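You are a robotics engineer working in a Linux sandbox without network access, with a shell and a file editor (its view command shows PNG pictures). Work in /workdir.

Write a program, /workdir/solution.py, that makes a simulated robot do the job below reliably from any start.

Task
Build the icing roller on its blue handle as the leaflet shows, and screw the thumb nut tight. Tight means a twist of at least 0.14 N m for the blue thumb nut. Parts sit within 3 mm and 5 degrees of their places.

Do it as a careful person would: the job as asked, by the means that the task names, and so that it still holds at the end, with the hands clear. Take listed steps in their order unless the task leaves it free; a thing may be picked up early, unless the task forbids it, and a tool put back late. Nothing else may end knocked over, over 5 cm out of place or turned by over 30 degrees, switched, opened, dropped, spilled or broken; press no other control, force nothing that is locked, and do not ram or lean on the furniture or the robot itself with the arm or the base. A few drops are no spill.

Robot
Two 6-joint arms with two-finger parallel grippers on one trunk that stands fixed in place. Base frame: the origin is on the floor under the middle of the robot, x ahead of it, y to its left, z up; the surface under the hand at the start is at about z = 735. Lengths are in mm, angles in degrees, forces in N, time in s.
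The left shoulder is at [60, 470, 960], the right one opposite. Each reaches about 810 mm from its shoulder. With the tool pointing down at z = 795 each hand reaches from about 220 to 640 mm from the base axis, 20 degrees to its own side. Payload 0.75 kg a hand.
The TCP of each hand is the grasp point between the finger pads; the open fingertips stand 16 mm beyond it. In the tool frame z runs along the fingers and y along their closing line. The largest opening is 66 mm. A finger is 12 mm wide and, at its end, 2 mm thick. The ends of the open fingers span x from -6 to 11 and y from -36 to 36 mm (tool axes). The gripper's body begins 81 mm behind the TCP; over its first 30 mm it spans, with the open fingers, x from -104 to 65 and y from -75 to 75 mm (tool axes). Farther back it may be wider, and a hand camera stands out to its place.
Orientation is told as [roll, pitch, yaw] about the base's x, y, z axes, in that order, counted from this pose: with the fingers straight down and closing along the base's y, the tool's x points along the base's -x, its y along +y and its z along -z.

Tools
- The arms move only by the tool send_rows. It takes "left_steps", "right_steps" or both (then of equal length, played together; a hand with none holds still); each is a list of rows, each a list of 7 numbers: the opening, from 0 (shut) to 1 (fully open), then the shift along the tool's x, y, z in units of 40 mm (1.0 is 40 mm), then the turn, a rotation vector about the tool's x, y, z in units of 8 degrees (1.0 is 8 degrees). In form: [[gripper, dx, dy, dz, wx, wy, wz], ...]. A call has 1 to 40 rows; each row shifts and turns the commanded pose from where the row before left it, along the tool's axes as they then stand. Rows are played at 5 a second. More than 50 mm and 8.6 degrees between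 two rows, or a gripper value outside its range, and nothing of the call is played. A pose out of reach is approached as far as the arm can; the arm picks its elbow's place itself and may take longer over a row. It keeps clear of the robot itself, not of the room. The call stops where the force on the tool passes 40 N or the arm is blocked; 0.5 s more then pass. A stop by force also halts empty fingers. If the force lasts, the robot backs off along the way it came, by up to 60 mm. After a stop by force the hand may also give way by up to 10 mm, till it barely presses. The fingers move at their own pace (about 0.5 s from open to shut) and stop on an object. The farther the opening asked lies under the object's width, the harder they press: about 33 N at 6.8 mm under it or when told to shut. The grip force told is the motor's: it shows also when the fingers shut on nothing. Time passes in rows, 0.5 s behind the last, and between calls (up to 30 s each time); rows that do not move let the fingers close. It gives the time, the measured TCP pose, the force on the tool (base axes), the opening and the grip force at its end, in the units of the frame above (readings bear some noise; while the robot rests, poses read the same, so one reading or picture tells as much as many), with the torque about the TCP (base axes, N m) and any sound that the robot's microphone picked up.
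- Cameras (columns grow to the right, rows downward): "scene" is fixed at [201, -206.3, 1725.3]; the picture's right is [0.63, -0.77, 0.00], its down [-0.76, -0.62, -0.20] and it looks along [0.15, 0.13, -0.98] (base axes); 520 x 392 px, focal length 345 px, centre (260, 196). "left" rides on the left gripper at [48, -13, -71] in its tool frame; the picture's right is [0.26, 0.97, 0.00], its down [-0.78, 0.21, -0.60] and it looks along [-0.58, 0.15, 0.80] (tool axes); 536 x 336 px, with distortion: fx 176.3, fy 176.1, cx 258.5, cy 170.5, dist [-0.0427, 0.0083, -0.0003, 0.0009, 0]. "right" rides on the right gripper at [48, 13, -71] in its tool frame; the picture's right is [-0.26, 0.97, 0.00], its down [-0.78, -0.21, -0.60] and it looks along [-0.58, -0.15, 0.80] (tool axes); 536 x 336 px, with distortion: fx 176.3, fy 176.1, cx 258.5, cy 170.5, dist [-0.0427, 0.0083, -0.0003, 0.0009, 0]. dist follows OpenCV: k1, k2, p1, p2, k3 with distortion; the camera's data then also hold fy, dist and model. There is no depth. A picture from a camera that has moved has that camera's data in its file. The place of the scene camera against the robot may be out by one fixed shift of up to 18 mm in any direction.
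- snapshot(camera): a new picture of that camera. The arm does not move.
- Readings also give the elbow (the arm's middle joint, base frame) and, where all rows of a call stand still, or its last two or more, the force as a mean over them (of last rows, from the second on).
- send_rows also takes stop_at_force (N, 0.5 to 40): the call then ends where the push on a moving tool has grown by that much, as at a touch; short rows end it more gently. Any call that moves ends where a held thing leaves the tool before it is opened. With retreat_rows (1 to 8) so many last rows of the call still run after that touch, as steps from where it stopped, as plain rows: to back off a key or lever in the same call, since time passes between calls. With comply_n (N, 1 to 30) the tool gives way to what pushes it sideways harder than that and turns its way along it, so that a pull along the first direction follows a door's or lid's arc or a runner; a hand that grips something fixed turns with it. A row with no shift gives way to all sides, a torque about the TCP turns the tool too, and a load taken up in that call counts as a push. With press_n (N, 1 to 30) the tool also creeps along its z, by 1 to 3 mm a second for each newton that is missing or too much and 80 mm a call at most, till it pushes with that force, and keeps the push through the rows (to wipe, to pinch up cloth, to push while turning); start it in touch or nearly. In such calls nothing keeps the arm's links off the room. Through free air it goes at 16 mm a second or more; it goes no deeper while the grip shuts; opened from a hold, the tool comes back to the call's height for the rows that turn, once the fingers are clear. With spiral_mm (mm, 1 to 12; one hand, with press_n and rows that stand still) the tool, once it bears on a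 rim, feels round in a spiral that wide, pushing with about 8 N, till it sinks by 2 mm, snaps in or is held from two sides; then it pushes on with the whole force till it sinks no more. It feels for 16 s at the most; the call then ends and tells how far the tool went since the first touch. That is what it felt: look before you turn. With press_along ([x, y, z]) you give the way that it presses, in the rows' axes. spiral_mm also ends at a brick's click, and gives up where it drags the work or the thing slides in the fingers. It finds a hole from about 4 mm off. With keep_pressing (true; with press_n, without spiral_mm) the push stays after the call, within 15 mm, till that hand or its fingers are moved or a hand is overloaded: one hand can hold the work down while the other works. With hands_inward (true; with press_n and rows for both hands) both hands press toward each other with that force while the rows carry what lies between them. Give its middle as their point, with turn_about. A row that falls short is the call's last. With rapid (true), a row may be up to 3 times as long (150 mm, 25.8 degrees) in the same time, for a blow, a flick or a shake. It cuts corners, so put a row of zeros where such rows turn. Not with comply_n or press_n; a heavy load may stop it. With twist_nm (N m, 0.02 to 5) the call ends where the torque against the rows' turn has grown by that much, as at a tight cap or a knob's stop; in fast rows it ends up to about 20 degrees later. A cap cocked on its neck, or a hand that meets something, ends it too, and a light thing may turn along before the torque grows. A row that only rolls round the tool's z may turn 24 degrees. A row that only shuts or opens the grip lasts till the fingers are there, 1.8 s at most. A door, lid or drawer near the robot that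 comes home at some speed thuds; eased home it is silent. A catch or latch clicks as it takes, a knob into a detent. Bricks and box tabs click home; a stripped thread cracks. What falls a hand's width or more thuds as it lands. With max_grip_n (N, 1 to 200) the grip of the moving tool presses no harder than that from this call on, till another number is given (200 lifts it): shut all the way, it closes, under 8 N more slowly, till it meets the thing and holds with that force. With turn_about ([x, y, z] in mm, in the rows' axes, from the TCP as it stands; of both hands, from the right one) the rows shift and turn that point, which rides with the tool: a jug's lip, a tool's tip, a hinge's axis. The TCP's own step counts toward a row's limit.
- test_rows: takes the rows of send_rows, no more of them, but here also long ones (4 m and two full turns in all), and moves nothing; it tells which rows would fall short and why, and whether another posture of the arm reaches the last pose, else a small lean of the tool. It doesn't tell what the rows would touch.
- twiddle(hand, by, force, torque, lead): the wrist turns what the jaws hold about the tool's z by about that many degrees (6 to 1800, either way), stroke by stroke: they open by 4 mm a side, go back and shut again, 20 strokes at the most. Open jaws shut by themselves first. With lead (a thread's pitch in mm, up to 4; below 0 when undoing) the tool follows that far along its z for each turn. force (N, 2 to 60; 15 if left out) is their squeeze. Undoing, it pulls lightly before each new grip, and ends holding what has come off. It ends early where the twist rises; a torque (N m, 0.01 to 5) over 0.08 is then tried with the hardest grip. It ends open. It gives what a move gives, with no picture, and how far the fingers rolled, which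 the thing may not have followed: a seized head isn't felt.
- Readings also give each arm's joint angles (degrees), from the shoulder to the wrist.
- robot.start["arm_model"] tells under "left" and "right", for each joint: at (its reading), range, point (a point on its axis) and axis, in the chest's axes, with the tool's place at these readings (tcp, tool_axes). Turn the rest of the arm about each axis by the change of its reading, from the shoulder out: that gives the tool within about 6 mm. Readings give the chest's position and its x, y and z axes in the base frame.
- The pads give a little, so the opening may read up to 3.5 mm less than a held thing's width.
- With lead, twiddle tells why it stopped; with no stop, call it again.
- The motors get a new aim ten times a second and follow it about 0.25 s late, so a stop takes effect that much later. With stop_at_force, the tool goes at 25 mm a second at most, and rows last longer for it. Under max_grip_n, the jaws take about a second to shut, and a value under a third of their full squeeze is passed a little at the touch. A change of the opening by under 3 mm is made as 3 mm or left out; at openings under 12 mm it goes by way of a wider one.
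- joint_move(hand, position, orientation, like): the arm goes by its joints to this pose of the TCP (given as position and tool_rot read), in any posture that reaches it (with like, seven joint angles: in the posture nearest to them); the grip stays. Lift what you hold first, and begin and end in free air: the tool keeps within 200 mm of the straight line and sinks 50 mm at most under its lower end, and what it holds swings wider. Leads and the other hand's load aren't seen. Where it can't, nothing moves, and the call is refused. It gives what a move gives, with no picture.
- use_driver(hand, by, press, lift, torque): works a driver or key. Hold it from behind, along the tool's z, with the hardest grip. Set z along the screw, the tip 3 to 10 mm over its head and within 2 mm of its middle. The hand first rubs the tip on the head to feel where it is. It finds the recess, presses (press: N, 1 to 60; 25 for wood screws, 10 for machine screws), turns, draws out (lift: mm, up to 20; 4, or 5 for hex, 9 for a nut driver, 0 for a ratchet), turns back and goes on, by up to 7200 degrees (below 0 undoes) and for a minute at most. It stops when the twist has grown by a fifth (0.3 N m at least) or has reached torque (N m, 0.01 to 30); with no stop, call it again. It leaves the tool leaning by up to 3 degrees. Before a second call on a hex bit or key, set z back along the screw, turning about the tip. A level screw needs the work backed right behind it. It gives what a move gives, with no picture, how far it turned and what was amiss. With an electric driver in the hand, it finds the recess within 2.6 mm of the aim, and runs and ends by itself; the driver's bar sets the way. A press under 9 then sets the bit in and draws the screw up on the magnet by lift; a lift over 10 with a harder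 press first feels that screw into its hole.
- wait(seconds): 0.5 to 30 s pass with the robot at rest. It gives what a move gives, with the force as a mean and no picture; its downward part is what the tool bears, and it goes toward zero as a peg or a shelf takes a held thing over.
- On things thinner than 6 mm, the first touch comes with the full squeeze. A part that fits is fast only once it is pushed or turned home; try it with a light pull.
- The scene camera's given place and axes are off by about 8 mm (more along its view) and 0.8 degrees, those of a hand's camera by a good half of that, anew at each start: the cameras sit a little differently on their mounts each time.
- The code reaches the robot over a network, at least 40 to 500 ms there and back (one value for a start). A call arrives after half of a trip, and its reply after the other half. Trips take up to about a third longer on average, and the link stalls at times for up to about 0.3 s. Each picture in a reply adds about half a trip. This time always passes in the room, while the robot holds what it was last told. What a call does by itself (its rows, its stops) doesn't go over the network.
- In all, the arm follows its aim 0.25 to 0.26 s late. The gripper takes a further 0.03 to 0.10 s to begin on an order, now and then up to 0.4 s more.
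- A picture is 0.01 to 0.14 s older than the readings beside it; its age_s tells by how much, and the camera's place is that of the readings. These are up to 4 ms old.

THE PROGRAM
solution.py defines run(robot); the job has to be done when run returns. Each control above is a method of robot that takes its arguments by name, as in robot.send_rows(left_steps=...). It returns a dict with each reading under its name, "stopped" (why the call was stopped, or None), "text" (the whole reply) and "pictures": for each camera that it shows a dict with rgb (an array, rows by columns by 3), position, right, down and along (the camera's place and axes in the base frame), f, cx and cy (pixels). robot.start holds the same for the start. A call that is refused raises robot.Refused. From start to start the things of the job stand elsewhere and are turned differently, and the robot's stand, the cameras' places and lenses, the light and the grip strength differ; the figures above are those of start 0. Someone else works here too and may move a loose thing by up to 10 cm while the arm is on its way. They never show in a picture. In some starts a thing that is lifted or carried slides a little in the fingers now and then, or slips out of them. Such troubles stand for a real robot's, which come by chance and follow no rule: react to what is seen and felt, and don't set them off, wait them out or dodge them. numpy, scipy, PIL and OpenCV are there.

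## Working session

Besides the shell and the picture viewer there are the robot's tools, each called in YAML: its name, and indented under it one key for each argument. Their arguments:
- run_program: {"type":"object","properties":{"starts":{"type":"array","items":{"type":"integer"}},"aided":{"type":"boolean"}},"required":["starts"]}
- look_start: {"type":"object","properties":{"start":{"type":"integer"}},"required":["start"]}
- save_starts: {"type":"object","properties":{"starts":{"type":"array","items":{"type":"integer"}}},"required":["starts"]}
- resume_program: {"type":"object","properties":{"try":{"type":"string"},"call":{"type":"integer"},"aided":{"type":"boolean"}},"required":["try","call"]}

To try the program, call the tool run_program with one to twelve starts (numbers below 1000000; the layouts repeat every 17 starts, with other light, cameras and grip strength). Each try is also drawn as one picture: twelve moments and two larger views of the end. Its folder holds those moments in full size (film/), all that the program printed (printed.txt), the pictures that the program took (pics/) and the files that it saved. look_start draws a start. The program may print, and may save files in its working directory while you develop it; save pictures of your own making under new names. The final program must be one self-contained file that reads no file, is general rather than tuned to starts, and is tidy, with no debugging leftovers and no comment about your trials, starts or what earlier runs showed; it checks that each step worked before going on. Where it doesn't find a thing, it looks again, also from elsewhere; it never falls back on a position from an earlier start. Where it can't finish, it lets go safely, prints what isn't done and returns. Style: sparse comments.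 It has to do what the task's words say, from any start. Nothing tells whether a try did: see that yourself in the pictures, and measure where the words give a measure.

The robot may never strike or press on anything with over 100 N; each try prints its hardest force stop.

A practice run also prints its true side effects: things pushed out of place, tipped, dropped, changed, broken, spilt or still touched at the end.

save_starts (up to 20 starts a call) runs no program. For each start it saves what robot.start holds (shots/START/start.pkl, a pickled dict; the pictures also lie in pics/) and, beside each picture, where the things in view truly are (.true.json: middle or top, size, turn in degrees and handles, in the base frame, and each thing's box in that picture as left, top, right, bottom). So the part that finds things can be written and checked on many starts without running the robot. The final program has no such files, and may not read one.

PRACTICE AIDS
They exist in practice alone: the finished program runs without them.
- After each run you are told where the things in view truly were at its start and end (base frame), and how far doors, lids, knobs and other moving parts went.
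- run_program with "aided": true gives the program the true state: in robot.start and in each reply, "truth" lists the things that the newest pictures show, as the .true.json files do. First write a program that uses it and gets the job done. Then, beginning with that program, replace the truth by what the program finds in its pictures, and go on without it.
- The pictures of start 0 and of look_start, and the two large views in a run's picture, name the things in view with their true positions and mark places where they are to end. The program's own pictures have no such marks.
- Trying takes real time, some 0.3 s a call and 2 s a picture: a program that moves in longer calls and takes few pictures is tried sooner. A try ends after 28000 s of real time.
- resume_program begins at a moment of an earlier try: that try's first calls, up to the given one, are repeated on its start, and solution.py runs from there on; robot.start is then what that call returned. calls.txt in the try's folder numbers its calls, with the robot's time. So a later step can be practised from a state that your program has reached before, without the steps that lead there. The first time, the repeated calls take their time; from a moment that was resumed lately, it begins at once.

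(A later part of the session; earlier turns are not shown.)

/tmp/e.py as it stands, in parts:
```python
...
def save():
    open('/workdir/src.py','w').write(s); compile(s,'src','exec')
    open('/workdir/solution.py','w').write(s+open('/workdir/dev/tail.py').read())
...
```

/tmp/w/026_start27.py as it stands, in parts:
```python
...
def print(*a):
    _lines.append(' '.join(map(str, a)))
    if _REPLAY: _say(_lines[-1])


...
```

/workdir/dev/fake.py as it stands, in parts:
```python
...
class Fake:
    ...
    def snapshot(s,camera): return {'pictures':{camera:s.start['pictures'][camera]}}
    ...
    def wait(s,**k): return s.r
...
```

run_program:
  starts: [605972,113772,639600,277960,14784,814788]
  aided: false

```text
start 605972: the program ran to its end; ended at 673 s after 324 calls; force stops 0; side effects: none; picture: runs/028_start605972/film.png
truly, at the start (base frame, mm): white guide ring middle [432.0, -62.0, 743.0], turned -69.0 degrees; pink pearl ring middle [495.0, 114.0, 743.0], turned -147.0 degrees; black spacer middle [346.0, 23.0, 743.0], turned 129.0 degrees; teal zigzag ring middle [563.0, -157.0, 743.0], turned 131.0 degrees; black spacer middle [314.0, 84.0, 743.0], turned 177.0 degrees; purple wave ring middle [548.0, 34.0, 743.0], turned -63.0 degrees; white guide ring middle [273.0, -155.0, 743.0], turned 5.0 degrees; blue thumb nut middle [362.0, -222.0, 743.0], turned -148.0 degrees; roller handle middle [440.0, -150.0, 842.0], turned -90.0 degrees; nozzle cover middle [370.0, 207.0, 751.0], turned -90.0 degrees; nozzle cover middle [435.0, 207.0, 751.0], turned -90.0 degrees; nozzle cover middle [500.0, 207.0, 751.0], turned -90.0 degrees; teal screw ring middle [350.0, 273.0, 743.0], turned -90.0 degrees; yellow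 screw ring middle [420.0, 273.0, 743.0], turned -90.0 degrees; orange ribbed ring middle [520.0, -270.0, 743.0], turned -90.0 degrees; pink screw ring middle [490.0, 273.0, 743.0], turned -90.0 degrees
truly, at the end (base frame, mm): white guide ring middle [440.0, -150.0, 828.0], turned -114.0 degrees; pink pearl ring middle [440.0, -150.0, 844.0], turned 159.0 degrees; black spacer middle [440.0, -150.0, 892.0], turned 103.0 degrees; teal zigzag ring middle [440.0, -150.0, 876.0], turned 137.0 degrees; black spacer middle [440.0, -150.0, 860.0], turned 144.0 degrees; purple wave ring middle [440.0, -150.0, 907.0], turned -109.0 degrees; white guide ring middle [440.0, -150.0, 923.0], turned -10.0 degrees; blue thumb nut middle [440.0, -150.0, 942.0], turned -144.0 degrees; piping nozzle middle [370.0, 340.0, 752.0], turned -90.0 degrees; bottle caddy middle [440.0, 485.0, 756.0], turned -90.0 degrees; piping nozzle middle [435.0, 340.0, 752.0], turned -90.0 degrees; teal screw ring middle [350.0, 273.0, 743.0], turned -90.0 degrees; yellow screw ring middle [420.0, 273.0, 743.0], turned -90.0 degrees; nozzle cover middle [370.0, 207.0, 751.0], turned -90.0 degrees; piping nozzle middle [500.0, 340.0, 752.0], turned -90.0 degrees; nozzle cover middle [435.0, 207.0, 751.0], turned -90.0 degrees
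The roller is built; the thumb nut bore 0.32 N m.

start 113772: the program ran to its end; ended at 577 s after 302 calls; force stops 0; side effects: none; picture: runs/028_start113772/film.png
truly, at the start (base frame, mm): white guide ring middle [271.0, 107.0, 743.0], turned -21.0 degrees; pink pearl ring middle [211.0, 227.0, 743.0], turned -37.0 degrees; black spacer middle [547.0, 50.0, 743.0], turned -149.0 degrees; teal zigzag ring middle [484.0, -37.0, 743.0], turned 42.0 degrees; black spacer middle [296.0, 408.0, 743.0], turned 148.0 degrees; purple wave ring middle [465.0, 82.0, 743.0], turned -146.0 degrees; white guide ring middle [297.0, 278.0, 743.0], turned -81.0 degrees; blue thumb nut middle [432.0, 324.0, 743.0], turned -137.0 degrees; nozzle cover middle [207.0, 500.0, 751.0], turned -45.0 degrees; roller handle middle [417.0, 205.0, 842.0], turned -45.0 degrees
truly, at the end (base frame, mm): white guide ring middle [418.0, 205.0, 923.0], turned -2.0 degrees; pink pearl ring middle [417.0, 205.0, 844.0], turned 98.0 degrees; teal zigzag ring middle [418.0, 205.0, 876.0], turned 46.0 degrees; white guide ring middle [417.0, 205.0, 828.0], turned -76.0 degrees; blue thumb nut middle [417.0, 205.0, 942.0], turned 18.0 degrees; nozzle cover middle [207.0, 500.0, 751.0], turned -45.0 degrees; roller handle middle [417.0, 205.0, 842.0], turned -48.0 degrees
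The roller is built; the thumb nut bore 0.29 N m.

start 639600: the program ran to its end; ended at 589 s after 304 calls; force stops 0; side effects: none; picture: runs/028_start639600/film.png
truly, at the start (base frame, mm): white guide ring middle [388.0, -338.0, 743.0], turned -169.0 degrees; pink pearl ring middle [234.0, -228.0, 743.0], turned 41.0 degrees; black spacer middle [418.0, -265.0, 743.0], turned -59.0 degrees; teal zigzag ring middle [245.0, -340.0, 743.0], turned 128.0 degrees; black spacer middle [354.0, -45.0, 743.0], turned 58.0 degrees; purple wave ring middle [331.0, 44.0, 743.0], turned 154.0 degrees; white guide ring middle [230.0, 27.0, 743.0], turned -114.0 degrees; blue thumb nut middle [325.0, -275.0, 743.0], turned -15.0 degrees; nozzle cover middle [385.0, 157.0, 751.0], turned -90.0 degrees; nozzle cover middle [320.0, 157.0, 751.0], turned -90.0 degrees; roller handle middle [390.0, -200.0, 842.0], turned -90.0 degrees; nozzle cover middle [450.0, 157.0, 751.0], turned -90.0 degrees; orange ribbed ring middle [470.0, -320.0, 743.0], turned -90.0 degrees; yellow screw ring middle [370.0, 223.0, 743.0], turned -90.0 degrees; teal screw ring middle [300.0, 223.0, 743.0], turned -90.0 degrees; pink screw ring middle [440.0, 223.0, 743.0], turned -90.0 degrees
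truly, at the end (base frame, mm): white guide ring middle [390.0, -200.0, 923.0], turned -96.0 degrees; pink pearl ring middle [390.0, -200.0, 844.0], turned -96.0 degrees; black spacer middle [390.0, -200.0, 860.0], turned 48.0 degrees; teal zigzag ring middle [390.0, -200.0, 876.0], turned -168.0 degrees; black spacer middle [390.0, -200.0, 892.0], turned 33.0 degrees; purple wave ring middle [390.0, -200.0, 907.0], turned 128.0 degrees; white guide ring middle [390.0, -200.0, 828.0], turned 110.0 degrees; blue thumb nut middle [390.0, -200.0, 942.0], turned -93.0 degrees; bottle caddy middle [390.0, 435.0, 756.0], turned -90.0 degrees; piping nozzle middle [320.0, 290.0, 752.0], turned -90.0 degrees; piping nozzle middle [385.0, 290.0, 752.0], turned -90.0 degrees; roller handle middle [390.0, -200.0, 842.0], turned -92.0 degrees; teal screw ring middle [300.0, 223.0, 743.0], turned -90.0 degrees; piping nozzle middle [450.0, 290.0, 752.0], turned -90.0 degrees; orange ribbed ring middle [470.0, -320.0, 743.0], turned -90.0 degrees; yellow screw ring middle [370.0, 223.0, 743.0], turned -90.0 degrees
The roller is built; the thumb nut bore 0.29 N m.

start 277960: the program ran to its end; ended at 686 s after 327 calls; force stops 0; side effects: none; picture: runs/028_start277960/film.png
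truly, at the start (base frame, mm): white guide ring middle [445.0, -447.0, 743.0], turned -21.0 degrees; pink pearl ring middle [547.0, -72.0, 743.0], turned 10.0 degrees; black spacer middle [338.0, -22.0, 743.0], turned 76.0 degrees; teal zigzag ring middle [614.0, -374.0, 743.0], turned 152.0 degrees; black spacer middle [407.0, -106.0, 743.0], turned -96.0 degrees; purple wave ring middle [363.0, -366.0, 743.0], turned -5.0 degrees; white guide ring middle [369.0, 88.0, 743.0], turned 52.0 degrees; blue thumb nut middle [530.0, -210.0, 743.0], turned -139.0 degrees; nozzle cover middle [420.0, 207.0, 751.0], turned -90.0 degrees; roller handle middle [490.0, -150.0, 842.0], turned -90.0 degrees; nozzle cover middle [485.0, 207.0, 751.0], turned -90.0 degrees; teal screw ring middle [400.0, 273.0, 743.0], turned -90.0 degrees; nozzle cover middle [550.0, 207.0, 751.0], turned -90.0 degrees; orange ribbed ring middle [570.0, -270.0, 743.0], turned -90.0 degrees; pink screw ring middle [540.0, 273.0, 743.0], turned -90.0 degrees; piping nozzle middle [485.0, 340.0, 752.0], turned -90.0 degrees
truly, at the end (base frame, mm): white guide ring middle [490.0, -150.0, 923.0], turned 14.0 degrees; pink pearl ring middle [490.0, -150.0, 844.0], turned 1.0 degrees; black spacer middle [490.0, -150.0, 892.0], turned 52.0 degrees; teal zigzag ring middle [490.0, -150.0, 876.0], turned 177.0 degrees; black spacer middle [490.0, -150.0, 860.0], turned 121.0 degrees; purple wave ring middle [490.0, -150.0, 907.0], turned 11.0 degrees; white guide ring middle [490.0, -150.0, 828.0], turned 18.0 degrees; blue thumb nut middle [490.0, -150.0, 942.0], turned 117.0 degrees; piping nozzle middle [420.0, 340.0, 752.0], turned -90.0 degrees; teal screw ring middle [400.0, 273.0, 743.0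], turned -90.0 degrees; piping nozzle middle [485.0, 340.0, 752.0], turned -90.0 degrees; bottle caddy middle [490.0, 485.0, 756.0], turned -90.0 degrees; yellow screw ring middle [470.0, 273.0, 743.0], turned -90.0 degrees; nozzle cover middle [420.0, 207.0, 751.0], turned -90.0 degrees; piping nozzle middle [550.0, 340.0, 752.0], turned -90.0 degrees; nozzle cover middle [485.0, 207.0, 751.0], turned -90.0 degrees
The roller is built; the thumb nut bore 0.30 N m.

start 14784: the program ran to its end; ended at 614 s after 295 calls; force stops 0; side effects: none; picture: runs/028_start14784/film.png
truly, at the start (base frame, mm): white guide ring middle [497.0, -277.0, 743.0], turned -144.0 degrees; pink pearl ring middle [627.0, -186.0, 743.0], turned 68.0 degrees; black spacer middle [373.0, -163.0, 743.0], turned -127.0 degrees; teal zigzag ring middle [470.0, -380.0, 743.0], turned -122.0 degrees; black spacer middle [520.0, -29.0, 743.0], turned -18.0 degrees; purple wave ring middle [338.0, -102.0, 743.0], turned -16.0 degrees; white guide ring middle [427.0, 47.0, 743.0], turned -121.0 degrees; blue thumb nut middle [457.0, -66.0, 743.0], turned 26.0 degrees; roller handle middle [490.0, -150.0, 842.0], turned -90.0 degrees; nozzle cover middle [420.0, 207.0, 751.0], turned -90.0 degrees; nozzle cover middle [485.0, 207.0, 751.0], turned -90.0 degrees; orange ribbed ring middle [570.0, -270.0, 743.0], turned -90.0 degrees; teal screw ring middle [400.0, 273.0, 743.0], turned -90.0 degrees; nozzle cover middle [550.0, 207.0, 751.0], turned -90.0 degrees; yellow screw ring middle [470.0, 273.0, 743.0], turned -90.0 degrees; pink screw ring middle [540.0, 273.0, 743.0], turned -90.0 degrees
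truly, at the end (base frame, mm): white guide ring middle [490.0, -150.0, 923.0], turned -128.0 degrees; pink pearl ring middle [490.0, -150.0, 844.0], turned 71.0 degrees; black spacer middle [490.0, -150.0, 892.0], turned -62.0 degrees; teal zigzag ring middle [490.0, -150.0, 876.0], turned -105.0 degrees; black spacer middle [490.0, -150.0, 860.0], turned -23.0 degrees; purple wave ring middle [490.0, -150.0, 907.0], turned -32.0 degrees; white guide ring middle [490.0, -150.0, 828.0], turned -135.0 degrees; blue thumb nut middle [490.0, -150.0, 942.0], turned 90.0 degrees; piping nozzle middle [420.0, 340.0, 752.0], turned -90.0 degrees; teal screw ring middle [400.0, 273.0, 743.0], turned -90.0 degrees; bottle caddy middle [490.0, 485.0, 756.0], turned -90.0 degrees; piping nozzle middle [485.0, 340.0, 752.0], turned -90.0 degrees; yellow screw ring middle [470.0, 273.0, 743.0], turned -90.0 degrees; nozzle cover middle [420.0, 207.0, 751.0], turned -90.0 degrees; piping nozzle middle [550.0, 340.0, 752.0], turned -90.0 degrees; nozzle cover middle [485.0, 207.0, 751.0], turned -90.0 degrees
The roller is built; the thumb nut bore 0.46 N m.

start 814788: the program ran to its end; ended at 694 s after 296 calls; force stops 0; side effects: none; picture: runs/028_start814788/film.png
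truly, at the start (base frame, mm): white guide ring middle [336.0, -401.0, 743.0], turned -141.0 degrees; pink pearl ring middle [229.0, -18.0, 743.0], turned 8.0 degrees; black spacer middle [423.0, -75.0, 743.0], turned 139.0 degrees; teal zigzag ring middle [458.0, -373.0, 743.0], turned -79.0 degrees; black spacer middle [314.0, -143.0, 743.0], turned 26.0 degrees; purple wave ring middle [382.0, -240.0, 743.0], turned 45.0 degrees; white guide ring middle [461.0, 22.0, 743.0], turned 145.0 degrees; blue thumb nut middle [302.0, -17.0, 743.0], turned -29.0 degrees; roller handle middle [390.0, -150.0, 842.0], turned -90.0 degrees; nozzle cover middle [385.0, 207.0, 751.0], turned -90.0 degrees; nozzle cover middle [320.0, 207.0, 751.0], turned -90.0 degrees; nozzle cover middle [450.0, 207.0, 751.0], turned -90.0 degrees; yellow screw ring middle [370.0, 273.0, 743.0], turned -90.0 degrees; teal screw ring middle [300.0, 273.0, 743.0], turned -90.0 degrees; pink screw ring middle [440.0, 273.0, 743.0], turned -90.0 degrees; roller leaflet middle [691.0, -65.0, 868.0], turned -91.0 degrees
truly, at the end (base frame, mm): white guide ring middle [390.0, -150.0, 923.0], turned -116.0 degrees; pink pearl ring middle [390.0, -150.0, 844.0], turned -126.0 degrees; black spacer middle [390.0, -150.0, 892.0], turned 126.0 degrees; teal zigzag ring middle [390.0, -150.0, 876.0], turned -51.0 degrees; black spacer middle [390.0, -150.0, 860.0], turned 54.0 degrees; purple wave ring middle [390.0, -150.0, 907.0], turned -158.0 degrees; white guide ring middle [390.0, -150.0, 828.0], turned 131.0 degrees; blue thumb nut middle [390.0, -150.0, 942.0], turned 40.0 degrees; piping nozzle middle [320.0, 340.0, 752.0], turned -90.0 degrees; teal screw ring middle [300.0, 273.0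, 743.0], turned -90.0 degrees; yellow screw ring middle [370.0, 273.0, 743.0], turned -90.0 degrees; nozzle cover middle [320.0, 207.0, 751.0], turned -90.0 degrees; pink screw ring middle [440.0, 273.0, 743.0], turned -90.0 degrees; nozzle cover middle [385.0, 207.0, 751.0], turned -90.0 degrees; roller handle middle [390.0, -150.0, 842.0], turned -92.0 degrees; orange ribbed ring middle [470.0, -270.0, 743.0], turned -90.0 degrees
The roller is built; the thumb nut bore 0.45 N m.
```

run_program:
  starts: [241634,454900,311557,203030,966603,853265]
  aided: false

```text
start 241634: the program ran to its end; ended at 716 s after 351 calls; force stops 0; side effects: none; picture: runs/029_start241634/film.png
truly, at the start (base frame, mm): white guide ring middle [359.0, -20.0, 743.0], turned -89.0 degrees; pink pearl ring middle [623.0, -104.0, 743.0], turned 32.0 degrees; black spacer middle [378.0, -327.0, 743.0], turned -122.0 degrees; teal zigzag ring middle [461.0, -27.0, 743.0], turned 147.0 degrees; black spacer middle [471.0, 158.0, 743.0], turned -3.0 degrees; purple wave ring middle [411.0, -197.0, 743.0], turned -20.0 degrees; white guide ring middle [341.0, 85.0, 743.0], turned 140.0 degrees; blue thumb nut middle [332.0, -100.0, 743.0], turned -119.0 degrees; roller handle middle [490.0, -150.0, 842.0], turned -90.0 degrees; nozzle cover middle [420.0, 207.0, 751.0], turned -90.0 degrees; orange ribbed ring middle [570.0, -270.0, 743.0], turned -90.0 degrees; nozzle cover middle [485.0, 207.0, 751.0], turned -90.0 degrees; teal screw ring middle [400.0, 273.0, 743.0], turned -90.0 degrees; yellow screw ring middle [470.0, 273.0, 743.0], turned -90.0 degrees; nozzle cover middle [550.0, 207.0, 751.0], turned -90.0 degrees; piping nozzle middle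 [420.0, 340.0, 752.0], turned -90.0 degrees
truly, at the end (base frame, mm): white guide ring middle [490.0, -150.0, 923.0], turned -114.0 degrees; pink pearl ring middle [490.0, -150.0, 844.0], turned 94.0 degrees; teal zigzag ring middle [490.0, -150.0, 876.0], turned 146.0 degrees; black spacer middle [490.0, -150.0, 892.0], turned -49.0 degrees; purple wave ring middle [490.0, -150.0, 907.0], turned 131.0 degrees; white guide ring middle [490.0, -150.0, 828.0], turned 115.0 degrees; blue thumb nut middle [490.0, -150.0, 942.0], turned 4.0 degrees; piping nozzle middle [420.0, 340.0, 752.0], turned -90.0 degrees; teal screw ring middle [400.0, 273.0, 743.0], turned -90.0 degrees; bottle caddy middle [490.0, 485.0, 756.0], turned -90.0 degrees; piping nozzle middle [485.0, 340.0, 752.0], turned -90.0 degrees; pink icing bottle middle [400.0, 655.0, 786.0], turned -95.0 degrees; yellow screw ring middle [470.0, 273.0, 743.0], turned -90.0 degrees; nozzle cover middle [420.0, 207.0, 751.0], turned -90.0 degrees; piping nozzle middle [550.0, 340.0, 752.0], turned -90.0 degrees; nozzle cover middle [485.0, 207.0, 751.0], turned -90.0 degrees
The roller is built; the thumb nut bore 0.29 N m.

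start 454900: the program ran to its end; ended at 582 s after 290 calls; force stops 0; side effects: none; picture: runs/029_start454900/film.png
truly, at the start (base frame, mm): white guide ring middle [308.0, -435.0, 743.0], turned 24.0 degrees; pink pearl ring middle [374.0, -243.0, 743.0], turned -139.0 degrees; black spacer middle [453.0, -77.0, 743.0], turned -134.0 degrees; teal zigzag ring middle [342.0, -47.0, 743.0], turned -18.0 degrees; black spacer middle [296.0, 113.0, 743.0], turned -138.0 degrees; purple wave ring middle [231.0, -157.0, 743.0], turned 52.0 degrees; white guide ring middle [259.0, 38.0, 743.0], turned -26.0 degrees; blue thumb nut middle [259.0, -305.0, 743.0], turned 6.0 degrees; roller handle middle [390.0, -150.0, 842.0], turned -90.0 degrees; nozzle cover middle [385.0, 207.0, 751.0], turned -90.0 degrees; nozzle cover middle [320.0, 207.0, 751.0], turned -90.0 degrees; nozzle cover middle [450.0, 207.0, 751.0], turned -90.0 degrees; orange ribbed ring middle [470.0, -270.0, 743.0], turned -90.0 degrees; yellow screw ring middle [370.0, 273.0, 743.0], turned -90.0 degrees; teal screw ring middle [300.0, 273.0, 743.0], turned -90.0 degrees; roller leaflet middle [633.0, -249.0, 868.0], turned -85.0 degrees
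truly, at the end (base frame, mm): white guide ring middle [390.0, -150.0, 923.0], turned 58.0 degrees; pink pearl ring middle [390.0, -150.0, 844.0], turned 26.0 degrees; black spacer middle [390.0, -150.0, 892.0], turned -109.0 degrees; teal zigzag ring middle [390.0, -150.0, 876.0], turned -44.0 degrees; black spacer middle [390.0, -150.0, 860.0], turned -175.0 degrees; purple wave ring middle [390.0, -150.0, 907.0], turned -71.0 degrees; white guide ring middle [390.0, -150.0, 828.0], turned 49.0 degrees; blue thumb nut middle [390.0, -150.0, 942.0], turned -146.0 degrees; piping nozzle middle [320.0, 340.0, 752.0], turned -90.0 degrees; bottle caddy middle [390.0, 485.0, 756.0], turned -90.0 degrees; piping nozzle middle [385.0, 340.0, 752.0], turned -90.0 degrees; teal screw ring middle [300.0, 273.0, 743.0], turned -90.0 degrees; yellow screw ring middle [370.0, 273.0, 743.0], turned -90.0 degrees; nozzle cover middle [320.0, 207.0, 751.0], turned -90.0 degrees; pink screw ring middle [440.0, 273.0, 743.0], turned -90.0 degrees; nozzle cover middle [385.0, 207.0, 751.0], turned -90.0 degrees
Taking the nut anew: the thumb nut is not between the fingers
The roller is built; the thumb nut bore 0.33 N m.

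start 311557: the program ran to its end; ended at 651 s after 341 calls; force stops 0; side effects: none; picture: runs/029_start311557/film.png
truly, at the start (base frame, mm): white guide ring middle [389.0, -467.0, 743.0], turned 81.0 degrees; pink pearl ring middle [564.0, -269.0, 743.0], turned 168.0 degrees; black spacer middle [334.0, -23.0, 743.0], turned 176.0 degrees; teal zigzag ring middle [546.0, -194.0, 743.0], turned -72.0 degrees; black spacer middle [360.0, 56.0, 743.0], turned -131.0 degrees; purple wave ring middle [282.0, -119.0, 743.0], turned -164.0 degrees; white guide ring middle [528.0, 128.0, 743.0], turned -165.0 degrees; blue thumb nut middle [298.0, -186.0, 743.0], turned -134.0 degrees; roller handle middle [390.0, -150.0, 842.0], turned -90.0 degrees; nozzle cover middle [320.0, 207.0, 751.0], turned -90.0 degrees; nozzle cover middle [385.0, 207.0, 751.0], turned -90.0 degrees; orange ribbed ring middle [470.0, -270.0, 743.0], turned -90.0 degrees; nozzle cover middle [450.0, 207.0, 751.0], turned -90.0 degrees; teal screw ring middle [300.0, 273.0, 743.0], turned -90.0 degrees; yellow screw ring middle [370.0, 273.0, 743.0], turned -90.0 degrees; pink screw ring middle [440.0, 273.0, 743.0], turned -90.0 degrees
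truly, at the end (base frame, mm): white guide ring middle [390.0, -150.0, 828.0], turned 116.0 degrees; pink pearl ring middle [390.0, -150.0, 844.0], turned 152.0 degrees; black spacer middle [390.0, -150.0, 892.0], turned 148.0 degrees; teal zigzag ring middle [390.0, -150.0, 876.0], turned -68.0 degrees; black spacer middle [390.0, -150.0, 860.0], turned -156.0 degrees; purple wave ring middle [390.0, -150.0, 907.0], turned 108.0 degrees; white guide ring middle [390.0, -150.0, 923.0], turned 138.0 degrees; blue thumb nut middle [390.0, -150.0, 942.0], turned -62.0 degrees; piping nozzle middle [320.0, 340.0, 752.0], turned -90.0 degrees; bottle caddy middle [390.0, 485.0, 756.0], turned -90.0 degrees; piping nozzle middle [385.0, 340.0, 752.0], turned -90.0 degrees; teal screw ring middle [300.0, 273.0, 743.0], turned -90.0 degrees; yellow screw ring middle [370.0, 273.0, 743.0], turned -90.0 degrees; piping nozzle middle [450.0, 340.0, 752.0], turned -90.0 degrees; nozzle cover middle [320.0, 207.0, 751.0], turned -90.0 degrees; pink screw ring middle [440.0, 273.0, 743.0], turned -90.0 degrees
Taking the nut anew: the thumb nut is not between the fingers
The roller is built; the thumb nut bore 0.34 N m.

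start 203030: the program ran to its end; ended at 639 s after 322 calls; force stops 0; side effects: none; picture: runs/029_start203030/film.png
truly, at the start (base frame, mm): white guide ring middle [360.0, -251.0, 743.0], turned 106.0 degrees; pink pearl ring middle [552.0, 66.0, 743.0], turned 163.0 degrees; black spacer middle [474.0, -371.0, 743.0], turned -13.0 degrees; teal zigzag ring middle [541.0, -355.0, 743.0], turned 11.0 degrees; black spacer middle [441.0, -2.0, 743.0], turned 94.0 degrees; purple wave ring middle [375.0, 61.0, 743.0], turned -7.0 degrees; white guide ring middle [360.0, -91.0, 743.0], turned 145.0 degrees; blue thumb nut middle [460.0, -267.0, 743.0], turned -163.0 degrees; roller handle middle [440.0, -150.0, 842.0], turned -90.0 degrees; nozzle cover middle [370.0, 207.0, 751.0], turned -90.0 degrees; orange ribbed ring middle [520.0, -270.0, 743.0], turned -90.0 degrees; teal screw ring middle [350.0, 273.0, 743.0], turned -90.0 degrees; nozzle cover middle [500.0, 207.0, 751.0], turned -90.0 degrees; yellow screw ring middle [420.0, 273.0, 743.0], turned -90.0 degrees; pink screw ring middle [490.0, 273.0, 743.0], turned -90.0 degrees; piping nozzle middle [370.0, 340.0, 752.0], turned -90.0 degrees
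truly, at the end (base frame, mm): white guide ring middle [440.0, -150.0, 923.0], turned 132.0 degrees; pink pearl ring middle [440.0, -150.0, 844.0], turned 128.0 degrees; black spacer middle [440.0, -150.0, 892.0], turned 12.0 degrees; teal zigzag ring middle [440.0, -150.0, 876.0], turned 57.0 degrees; black spacer middle [440.0, -150.0, 860.0], turned 80.0 degrees; purple wave ring middle [440.0, -150.0, 907.0], turned -32.0 degrees; white guide ring middle [440.0, -150.0, 828.0], turned 61.0 degrees; blue thumb nut middle [440.0, -150.0, 942.0], turned 35.0 degrees; teal screw ring middle [350.0, 273.0, 743.0], turned -90.0 degrees; yellow screw ring middle [420.0, 273.0, 743.0], turned -90.0 degrees; nozzle cover middle [370.0, 207.0, 751.0], turned -90.0 degrees; nozzle cover middle [435.0, 207.0, 751.0], turned -90.0 degrees; pink screw ring middle [490.0, 273.0, 743.0], turned -90.0 degrees; roller handle middle [440.0, -150.0, 842.0], turned -93.0 degrees; orange ribbed ring middle [520.0, -270.0, 743.0], turned -90.0 degrees; nozzle cover middle [500.0, 207.0, 751.0], turned -90.0 degrees
The roller is built; the thumb nut bore 0.31 N m.

start 966603: the program ran to its end; ended at 717 s after 328 calls; force stops 0; side effects: none; picture: runs/029_start966603/film.png
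truly, at the start (base frame, mm): white guide ring middle [562.0, -77.0, 743.0], turned -29.0 degrees; pink pearl ring middle [332.0, -242.0, 743.0], turned -49.0 degrees; black spacer middle [340.0, -383.0, 743.0], turned 58.0 degrees; teal zigzag ring middle [439.0, -303.0, 743.0], turned 49.0 degrees; black spacer middle [570.0, 122.0, 743.0], turned -139.0 degrees; purple wave ring middle [376.0, 8.0, 743.0], turned -108.0 degrees; white guide ring middle [468.0, 41.0, 743.0], turned 110.0 degrees; blue thumb nut middle [347.0, -127.0, 743.0], turned -16.0 degrees; roller handle middle [440.0, -150.0, 842.0], turned -90.0 degrees; nozzle cover middle [370.0, 207.0, 751.0], turned -90.0 degrees; nozzle cover middle [435.0, 207.0, 751.0], turned -90.0 degrees; teal screw ring middle [350.0, 273.0, 743.0], turned -90.0 degrees; orange ribbed ring middle [520.0, -270.0, 743.0], turned -90.0 degrees; nozzle cover middle [500.0, 207.0, 751.0], turned -90.0 degrees; yellow screw ring middle [420.0, 273.0, 743.0], turned -90.0 degrees; piping nozzle middle [370.0, 340.0, 752.0], turned -90.0 degrees
truly, at the end (base frame, mm): white guide ring middle [440.0, -150.0, 828.0], turned -64.0 degrees; pink pearl ring middle [440.0, -150.0, 844.0], turned -72.0 degrees; teal zigzag ring middle [440.0, -150.0, 876.0], turned 56.0 degrees; black spacer middle [440.0, -150.0, 892.0], turned 132.0 degrees; purple wave ring middle [440.0, -150.0, 907.0], turned -128.0 degrees; white guide ring middle [440.0, -150.0, 923.0], turned 95.0 degrees; blue thumb nut middle [440.0, -150.0, 942.0], turned 57.0 degrees; piping nozzle middle [370.0, 340.0, 752.0], turned -90.0 degrees; bottle caddy middle [440.0, 485.0, 756.0], turned -90.0 degrees; piping nozzle middle [435.0, 340.0,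 752.0], turned -90.0 degrees; teal screw ring middle [350.0, 273.0, 743.0], turned -90.0 degrees; pink icing bottle middle [350.0, 655.0, 786.0], turned -95.0 degrees; yellow screw ring middle [420.0, 273.0, 743.0], turned -90.0 degrees; nozzle cover middle [370.0, 207.0, 751.0], turned -90.0 degrees; piping nozzle middle [500.0, 340.0, 752.0], turned -90.0 degrees; nozzle cover middle [435.0, 207.0, 751.0], turned -90.0 degrees
The roller is built; the thumb nut bore 0.32 N m.

start 853265: the program ran to its end; ended at 644 s after 326 calls; force stops 0; side effects: none; picture: runs/029_start853265/film.png
truly, at the start (base frame, mm): white guide ring middle [306.0, -230.0, 743.0], turned 2.0 degrees; pink pearl ring middle [548.0, -117.0, 743.0], turned -170.0 degrees; black spacer middle [364.0, -254.0, 743.0], turned 90.0 degrees; teal zigzag ring middle [289.0, -459.0, 743.0], turned 52.0 degrees; black spacer middle [539.0, -198.0, 743.0], turned 120.0 degrees; purple wave ring middle [472.0, -63.0, 743.0], turned 43.0 degrees; white guide ring middle [536.0, 112.0, 743.0], turned -115.0 degrees; blue thumb nut middle [379.0, -374.0, 743.0], turned 97.0 degrees; roller handle middle [390.0, -150.0, 842.0], turned -90.0 degrees; nozzle cover middle [385.0, 207.0, 751.0], turned -90.0 degrees; nozzle cover middle [320.0, 207.0, 751.0], turned -90.0 degrees; nozzle cover middle [450.0, 207.0, 751.0], turned -90.0 degrees; yellow screw ring middle [370.0, 273.0, 743.0], turned -90.0 degrees; teal screw ring middle [300.0, 273.0, 743.0], turned -90.0 degrees; pink screw ring middle [440.0, 273.0, 743.0], turned -90.0 degrees; piping nozzle middle [385.0, 340.0, 752.0], turned -90.0 degrees
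truly, at the end (base frame, mm): white guide ring middle [390.0, -150.0, 828.0], turned 61.0 degrees; pink pearl ring middle [390.0, -150.0, 844.0], turned -167.0 degrees; black spacer middle [390.0, -150.0, 860.0], turned 106.0 degrees; teal zigzag ring middle [390.0, -150.0, 876.0], turned 86.0 degrees; black spacer middle [390.0, -150.0, 892.0], turned 136.0 degrees; purple wave ring middle [390.0, -150.0, 907.0], turned 79.0 degrees; white guide ring middle [390.0, -150.0, 923.0], turned -151.0 degrees; blue thumb nut middle [390.0, -150.0, 942.0], turned -111.0 degrees; piping nozzle middle [320.0, 340.0, 752.0], turned -90.0 degrees; bottle caddy middle [390.0, 485.0, 756.0], turned -90.0 degrees; piping nozzle middle [385.0, 340.0, 752.0], turned -90.0 degrees; teal screw ring middle [300.0, 273.0, 743.0], turned -90.0 degrees; yellow screw ring middle [370.0, 273.0, 743.0], turned -90.0 degrees; piping nozzle middle [450.0, 340.0, 752.0], turned -90.0 degrees; nozzle cover middle [320.0, 207.0, 751.0], turned -90.0 degrees; pink screw ring middle [440.0, 273.0, 743.0], turned -90.0 degrees
The roller is built; the thumb nut bore 0.39 N m.
```

```bash
cd /workdir; md5sum solution.py runs/02[789]_*/solution.py | awk '{print $1}' | sort | uniq -c; for d in runs/02[789]_start*; do echo "$d: $(cat $d/printed.txt | tr '\n' '|')  sounds: $(grep -ci 'thud\|crack' $d/calls.txt)"; done; head -12 runs/028_start113772/calls.txt | cut -c1-160; ls runs/028_start113772/pics | wc -l
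```

```text
     19 0cd26f23ef43fc49a8cdcf5b817ce99e
runs/027_start126294: The roller is built; the thumb nut bore 0.29 N m.|  sounds: 0
runs/027_start274878: The roller is built; the thumb nut bore 0.32 N m.|  sounds: 0
runs/027_start414377: The roller is built; the thumb nut bore 0.32 N m.|  sounds: 0
runs/027_start424377: The roller is built; the thumb nut bore 0.30 N m.|  sounds: 0
runs/027_start522753: The roller is built; the thumb nut bore 0.31 N m.|  sounds: 0
runs/027_start967712: The roller is built; the thumb nut bore 0.29 N m.|  sounds: 0
runs/028_start113772: The roller is built; the thumb nut bore 0.29 N m.|  sounds: 0
runs/028_start14784: The roller is built; the thumb nut bore 0.46 N m.|  sounds: 0
runs/028_start277960: The roller is built; the thumb nut bore 0.30 N m.|  sounds: 0
runs/028_start605972: The roller is built; the thumb nut bore 0.32 N m.|  sounds: 0
runs/028_start639600: The roller is built; the thumb nut bore 0.29 N m.|  sounds: 0
runs/028_start814788: The roller is built; the thumb nut bore 0.45 N m.|  sounds: 0
runs/029_start203030: The roller is built; the thumb nut bore 0.31 N m.|  sounds: 0
runs/029_start241634: The roller is built; the thumb nut bore 0.29 N m.|  sounds: 0
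runs/029_start311557: Taking the nut anew: the thumb nut is not between the fingers|The roller is built; the thumb nut bore 0.34 N m.|  sounds: 0
runs/029_start454900: Taking the nut anew: the thumb nut is not between the fingers|The roller is built; the thumb nut bore 0.33 N m.|  sounds: 0
runs/029_start853265: The roller is built; the thumb nut bore 0.39 N m.|  sounds: 0
runs/029_start966603: The roller is built; the thumb nut bore 0.32 N m.|  sounds: 0
1 1.5 s send_rows
2 2.3 s joint_move
3 3.9 s send_rows
4 4.7 s joint_move
5 4.8 s snapshot
6 8.0 s send_rows
7 8.1 s snapshot
8 14.4 s send_rows
9 14.5 s snapshot
10 20.0 s send_rows
11 20.1 s snapshot
12 24.0 s send_rows
130
```

```bash
cd /workdir; cat dev/calls.py | head -30; for r in 029_start454900 029_start311557; do echo == $r; tail -95 runs/$r/calls.txt | awk '{printf "%s:%s:%s ", $1,$2,substr($4,1,5)} END {print ""}'; ls runs/$r/pics/*.png | tail -14 | xargs -n1 basename | tr '\n' ' '; echo; done
```

```text
import pickle,sys,numpy as np
L=pickle.load(open('/workdir/runs/%s/log.pkl'%sys.argv[1],'rb'))
for i in range(int(sys.argv[2]),min(len(L),int(sys.argv[3])+1)):
    n,k,r=L[i]
    if n=='snapshot': print(i,'snap',k['camera']); continue
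    h=k.get('hand') or ('left' if 'left_steps' in k else 'right')
    print(i,n[:4],h[0],len(k.get(h+'_steps',[])),'t%.0f'%r['t'],r[h+'_position'],r[h+'_ft_force'],'op',r[h+'_opening'],'tq',r[h+'_wrist_torque'][2],(r['stopped'] or '')[:90])
== 029_start454900
196:356.3:send_ 197:357.9:send_ 198:359.4:send_ 199:361.2:send_ 200:362.9:send_ 201:363.1:snaps 202:369.6:send_ 203:369.8:snaps 204:372.1:send_ 205:373.4:send_ 206:373.6:snaps 207:374.8:send_ 208:376.6:send_ 209:383.1:send_ 210:383.2:snaps 211:385.4:send_ 212:386.6:send_ 213:386.8:snaps 214:388.7:send_ 215:390.2:send_ 216:391.4:send_ 217:399.9:send_ 218:401.1:send_ 219:401.2:snaps 220:402.8:send_ 221:404.2:send_ 222:412.7:send_ 223:412.9:snaps 224:413.8:snaps 225:415.8:send_ 226:417.1:send_ 227:418.3:send_ 228:425.3:send_ 229:426.4:send_ 230:430.2:send_ 231:430.3:snaps 232:431.7:send_ 233:432.7:send_ 234:439.8:send_ 235:440.8:send_ 236:444.6:send_ 237:444.8:snaps 238:446.2:send_ 239:447.7:send_ 240:454.7:send_ 241:455.8:send_ 242:459.6:send_ 243:459.9:snaps 244:461.3:send_ 245:462.3:send_ 246:469.3:send_ 247:470.4:send_ 248:474.2:send_ 249:474.3:snaps 250:475.7:send_ 251:476.9:send_ 252:478.2:send_ 253:479.7:send_ 254:488.4:send_ 255:496.4:send_ 256:497.4:send_ 257:501.3:send_ 258:501.4:snaps 259:502.8:send_ 260:504.3:send_ 261:513.4:send_ 262:521.4:send_ 263:522.4:send_ 264:526.3:send_ 265:526.4:snaps 266:527.8:send_ 267:529.0:send_ 268:530.1:send_ 269:542.3:send_ 270:548.4:send_ 271:549.8:send_ 272:551.5:send_ 273:552.3:joint 274:559.2:send_ 275:559.3:snaps 276:560.2:snaps 277:562.4:send_ 278:563.6:send_ 279:564.8:send_ 280:565.9:send_ 281:568.0:send_ 282:569.2:send_ 283:570.5:send_ 284:571.7:send_ 285:572.9:send_ 286:574.0:send_ 287:574.1:snaps 288:576.1:send_ 289:576.9:joint 290:582.2:send_ 
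245_right.png 248_right.png 255_right.png 260_right.png 261_right.png 268_right.png 275_right.png 281_right.png 288_right.png 298_right.png 306_right.png 317_right.png 318_right.png 329_right.png 
== 029_start311557
247:425.7:snaps 248:428.4:send_ 249:428.5:snaps 250:430.2:send_ 251:432.2:send_ 252:437.7:send_ 253:437.8:snaps 254:440.1:send_ 255:441.3:send_ 256:442.5:send_ 257:442.7:snaps 258:444.6:send_ 259:445.8:send_ 260:447.1:send_ 261:455.5:send_ 262:456.9:send_ 263:457.0:snaps 264:458.5:send_ 265:459.9:send_ 266:468.3:send_ 267:468.4:snaps 268:469.5:snaps 269:471.6:send_ 270:472.8:send_ 271:473.9:send_ 272:475.2:send_ 273:476.4:send_ 274:477.6:send_ 275:479.1:send_ 276:486.1:send_ 277:487.5:send_ 278:491.2:send_ 279:491.3:snaps 280:492.6:send_ 281:494.2:send_ 282:501.2:send_ 283:502.2:send_ 284:506.0:send_ 285:506.0:snaps 286:507.3:send_ 287:508.3:send_ 288:515.2:send_ 289:516.6:send_ 290:520.4:send_ 291:520.5:snaps 292:521.8:send_ 293:523.3:send_ 294:530.2:send_ 295:531.2:send_ 296:535.0:send_ 297:535.1:snaps 298:536.4:send_ 299:537.9:send_ 300:544.9:send_ 301:545.8:send_ 302:549.6:send_ 303:549.7:snaps 304:551.0:send_ 305:552.0:send_ 306:560.5:send_ 307:568.5:send_ 308:569.9:send_ 309:573.7:send_ 310:573.8:snaps 311:575.1:send_ 312:576.3:send_ 313:577.2:send_ 314:585.8:send_ 315:593.8:send_ 316:594.8:send_ 317:598.6:send_ 318:598.6:snaps 319:599.9:send_ 320:601.4:send_ 321:612.0:send_ 322:619.6:send_ 323:621.2:send_ 324:623.0:send_ 325:623.8:joint 326:631.2:send_ 327:631.3:snaps 328:632.1:snaps 329:634.2:send_ 330:635.4:send_ 331:636.4:send_ 332:637.5:send_ 333:638.7:send_ 334:639.9:send_ 335:641.0:send_ 336:642.2:send_ 337:643.2:send_ 338:643.3:snaps 339:645.2:send_ 340:646.0:joint 341:651.4:send_ 
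297_right.png 304_right.png 308_right.png 309_right.png 321_right.png 327_right.png 334_right.png 340_right.png 347_right.png 355_right.png 363_right.png 373_right.png 374_right.png 384_right.png 
```

```bash
cd /workdir; python - <<'E'
from PIL import Image
a=[('029_start454900',n) for n in ('306','317','318','329')]+[('029_start311557',n) for n in ('363','373','374','384')]
W=Image.new('RGB',(4*400,2*336))
for i,(r,n) in enumerate(a):
    W.paste(Image.open(f'runs/{r}/pics/{n}_right.png').crop((68,0,468,336)),(400*(i%4),336*(i//4)))
W.save('/tmp/nutanew.png')
E
cp solution.py dev/final_candidate.py
cat > solution.py <<'E'
def run(robot):
    print(robot.start['text'][:1500])
    print(robot.wait(seconds=1)['text'][:900])
    robot.snapshot(camera='right')
E
```

```text
(no output)
```

View /tmp/nutanew.png

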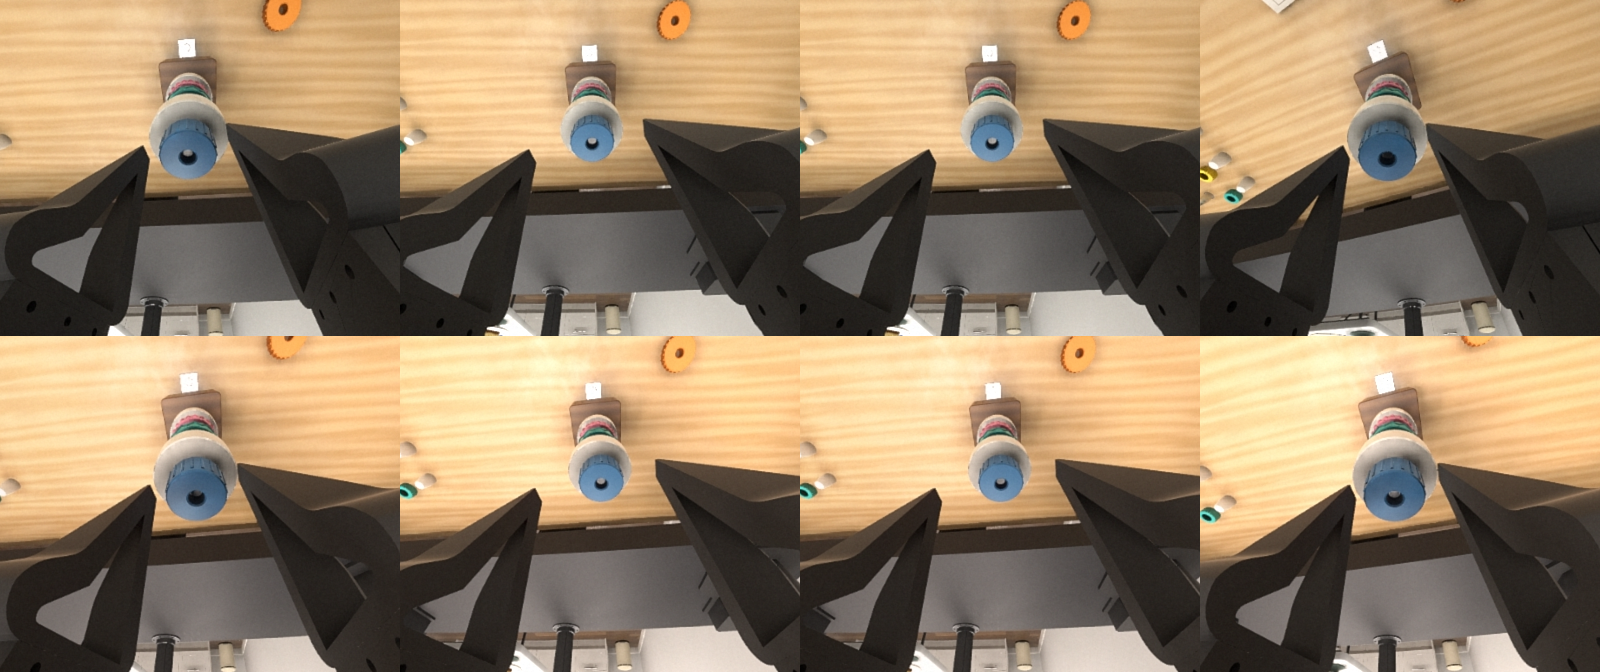

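resume_program:
  try: "029_start454900"
  call: 270
  aided: false

```text
start 454900: the program ran to its end; ended at 550 s after 2 calls; force stops 0; side effects: roller nut is still touched; picture: runs/030_start454900/film.png
truly, at the start (base frame, mm): white guide ring middle [308.0, -435.0, 743.0], turned 24.0 degrees; pink pearl ring middle [374.0, -243.0, 743.0], turned -139.0 degrees; black spacer middle [453.0, -77.0, 743.0], turned -134.0 degrees; teal zigzag ring middle [342.0, -47.0, 743.0], turned -18.0 degrees; black spacer middle [296.0, 113.0, 743.0], turned -138.0 degrees; purple wave ring middle [231.0, -157.0, 743.0], turned 52.0 degrees; white guide ring middle [259.0, 38.0, 743.0], turned -26.0 degrees; blue thumb nut middle [259.0, -305.0, 743.0], turned 6.0 degrees; roller handle middle [390.0, -150.0, 842.0], turned -90.0 degrees; nozzle cover middle [385.0, 207.0, 751.0], turned -90.0 degrees; nozzle cover middle [320.0, 207.0, 751.0], turned -90.0 degrees; nozzle cover middle [450.0, 207.0, 751.0], turned -90.0 degrees; orange ribbed ring middle [470.0, -270.0, 743.0], turned -90.0 degrees; yellow screw ring middle [370.0, 273.0, 743.0], turned -90.0 degrees; teal screw ring middle [300.0, 273.0, 743.0], turned -90.0 degrees; roller leaflet middle [633.0, -249.0, 868.0], turned -85.0 degrees
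truly, at the end (base frame, mm): white guide ring middle [393.0, -153.0, 924.0], turned 61.0 degrees; pink pearl ring middle [391.0, -151.0, 844.0], turned 29.0 degrees; black spacer middle [392.0, -152.0, 892.0], turned -107.0 degrees; teal zigzag ring middle [392.0, -152.0, 876.0], turned -41.0 degrees; black spacer middle [392.0, -152.0, 860.0], turned -172.0 degrees; purple wave ring middle [392.0, -153.0, 908.0], turned -68.0 degrees; white guide ring middle [391.0, -151.0, 828.0], turned 52.0 degrees; blue thumb nut middle [393.0, -153.0, 942.0], turned -144.0 degrees; roller handle middle [391.0, -151.0, 842.0], turned -90.0 degrees; orange ribbed ring middle [470.0, -270.0, 743.0], turned -90.0 degrees; roller leaflet middle [633.0, -249.0, 868.0], turned -85.0 degrees; piping nozzle middle [320.0, 340.0, 752.0], turned -90.0 degrees; bottle caddy middle [390.0, 485.0, 756.0], turned -90.0 degrees; piping nozzle middle [385.0, 340.0, 752.0], turned -90.0 degrees; teal screw ring middle [300.0, 273.0, 743.0], turned -90.0 degrees; pink icing bottle middle [300.0, 655.0, 786.0], turned -95.0 degrees
t: 548.4
left_position: [274.8, 423.1, 1061.4]
left_tool_rot: [0.0, -0.3, -11.8]
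left_ft_force: [-0.2, 0.7, 0.0]
left_wrist_torque: [0.02, -0.01, 0.04]
left_opening: 66.0
left_grasp_force: 0.1
left_joint angles: [12.3, -26.6, 0.0, 115.4, 0.0, 90.9, 0.5]
left_elbow: [-19.1, 487.1, 1255.1]
right_position: [379.0, -135.6, 952.7]
right_tool_rot: [-0.2, -3.0, -34.8]
right_ft_force: [3.7, 4.2, 1.7]
right_wrist_torque: [-0.27, 0.07, -0.07]
right_opening: 0.0
right_grasp_force: 17.2
right_joint angles: [47.6, 22.1, 0.0, 80.0, -3.0, 77.7, 83.0]
right_elbow: [173.0, -345.9, 1216.0]
right joints allow a turn about the tool's z of: [90.0, -250.0]
chest position: [-0.2, -0.0, 959.9]
chest axes: [[1.0, 0.0, 0.0], [0.0, 1.0, 0.0], [0.0, 0.0, 1.0]]
stopped in row 20 (right hand): the held thing left the tool; the commanded pose is now the measured one
t: 550.0
left_position: [274.8, 423.1, 1061.4]
left_tool_rot: [0.0, -0.3, -11.8]
left_ft_force: [0.3, 0.0, -0.5]
left_mean force: [0.17, 0.07, -0.17]
left_wrist_torque: [0.0, -0.02, 0.01]
left_opening: 66.0
left_grasp_force: 0.0
left_joint angles: [12.3, -26.6, 0.0, 115.4, 0.0, 90.9, 0.5]
left_elbow: [-19.1, 487.1, 1255.1]
right_position: [378.9, -135.6, 952.6]
right_tool_rot: [-0.2, -3.0, -34.8]
right_ft_force: [2.1, 3.1, 2.1]
right_mean force: [2.35, 3.7, 1.82]
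right_wrist_torque: [-0.21, 0.19, -0.02]
right_opening: 0.0
right_grasp_force: 17.1
right_joint angles: [47.6, 22.1, 0.0, 80.1, -3.0, 77.7, 83.0]
right_elbow: [173.0, -345.9, 1216.0]
chest position: [-0.2, -0.0, 959.9]
chest axes: [[1.0, 0.0, 0.0], [0.0, 1.0, 0.0], [0.0, 0.0, 1.0]]
```

```bash
cd /workdir; ls runs/030_start454900/pics runs/030_start454900/film | head -30; python - <<'E'
from PIL import Image
import glob
f=sorted(glob.glob('/workdir/runs/030_start454900/pics/*right.png'))
print(f)
im=Image.open(f[-1]); im.resize((1072,672),Image.LANCZOS).save('/tmp/slip.png')
E
```

```text
runs/030_start454900/film:
00_0s.png
01_35s.png
02_68s.png
03_87s.png
04_112s.png
05_150s.png
06_191s.png
07_238s.png
08_296s.png
09_350s.png
10_440s.png
11_550s.png

runs/030_start454900/pics:
314_right.json
314_right.png
['/workdir/runs/030_start454900/pics/314_right.png']
```

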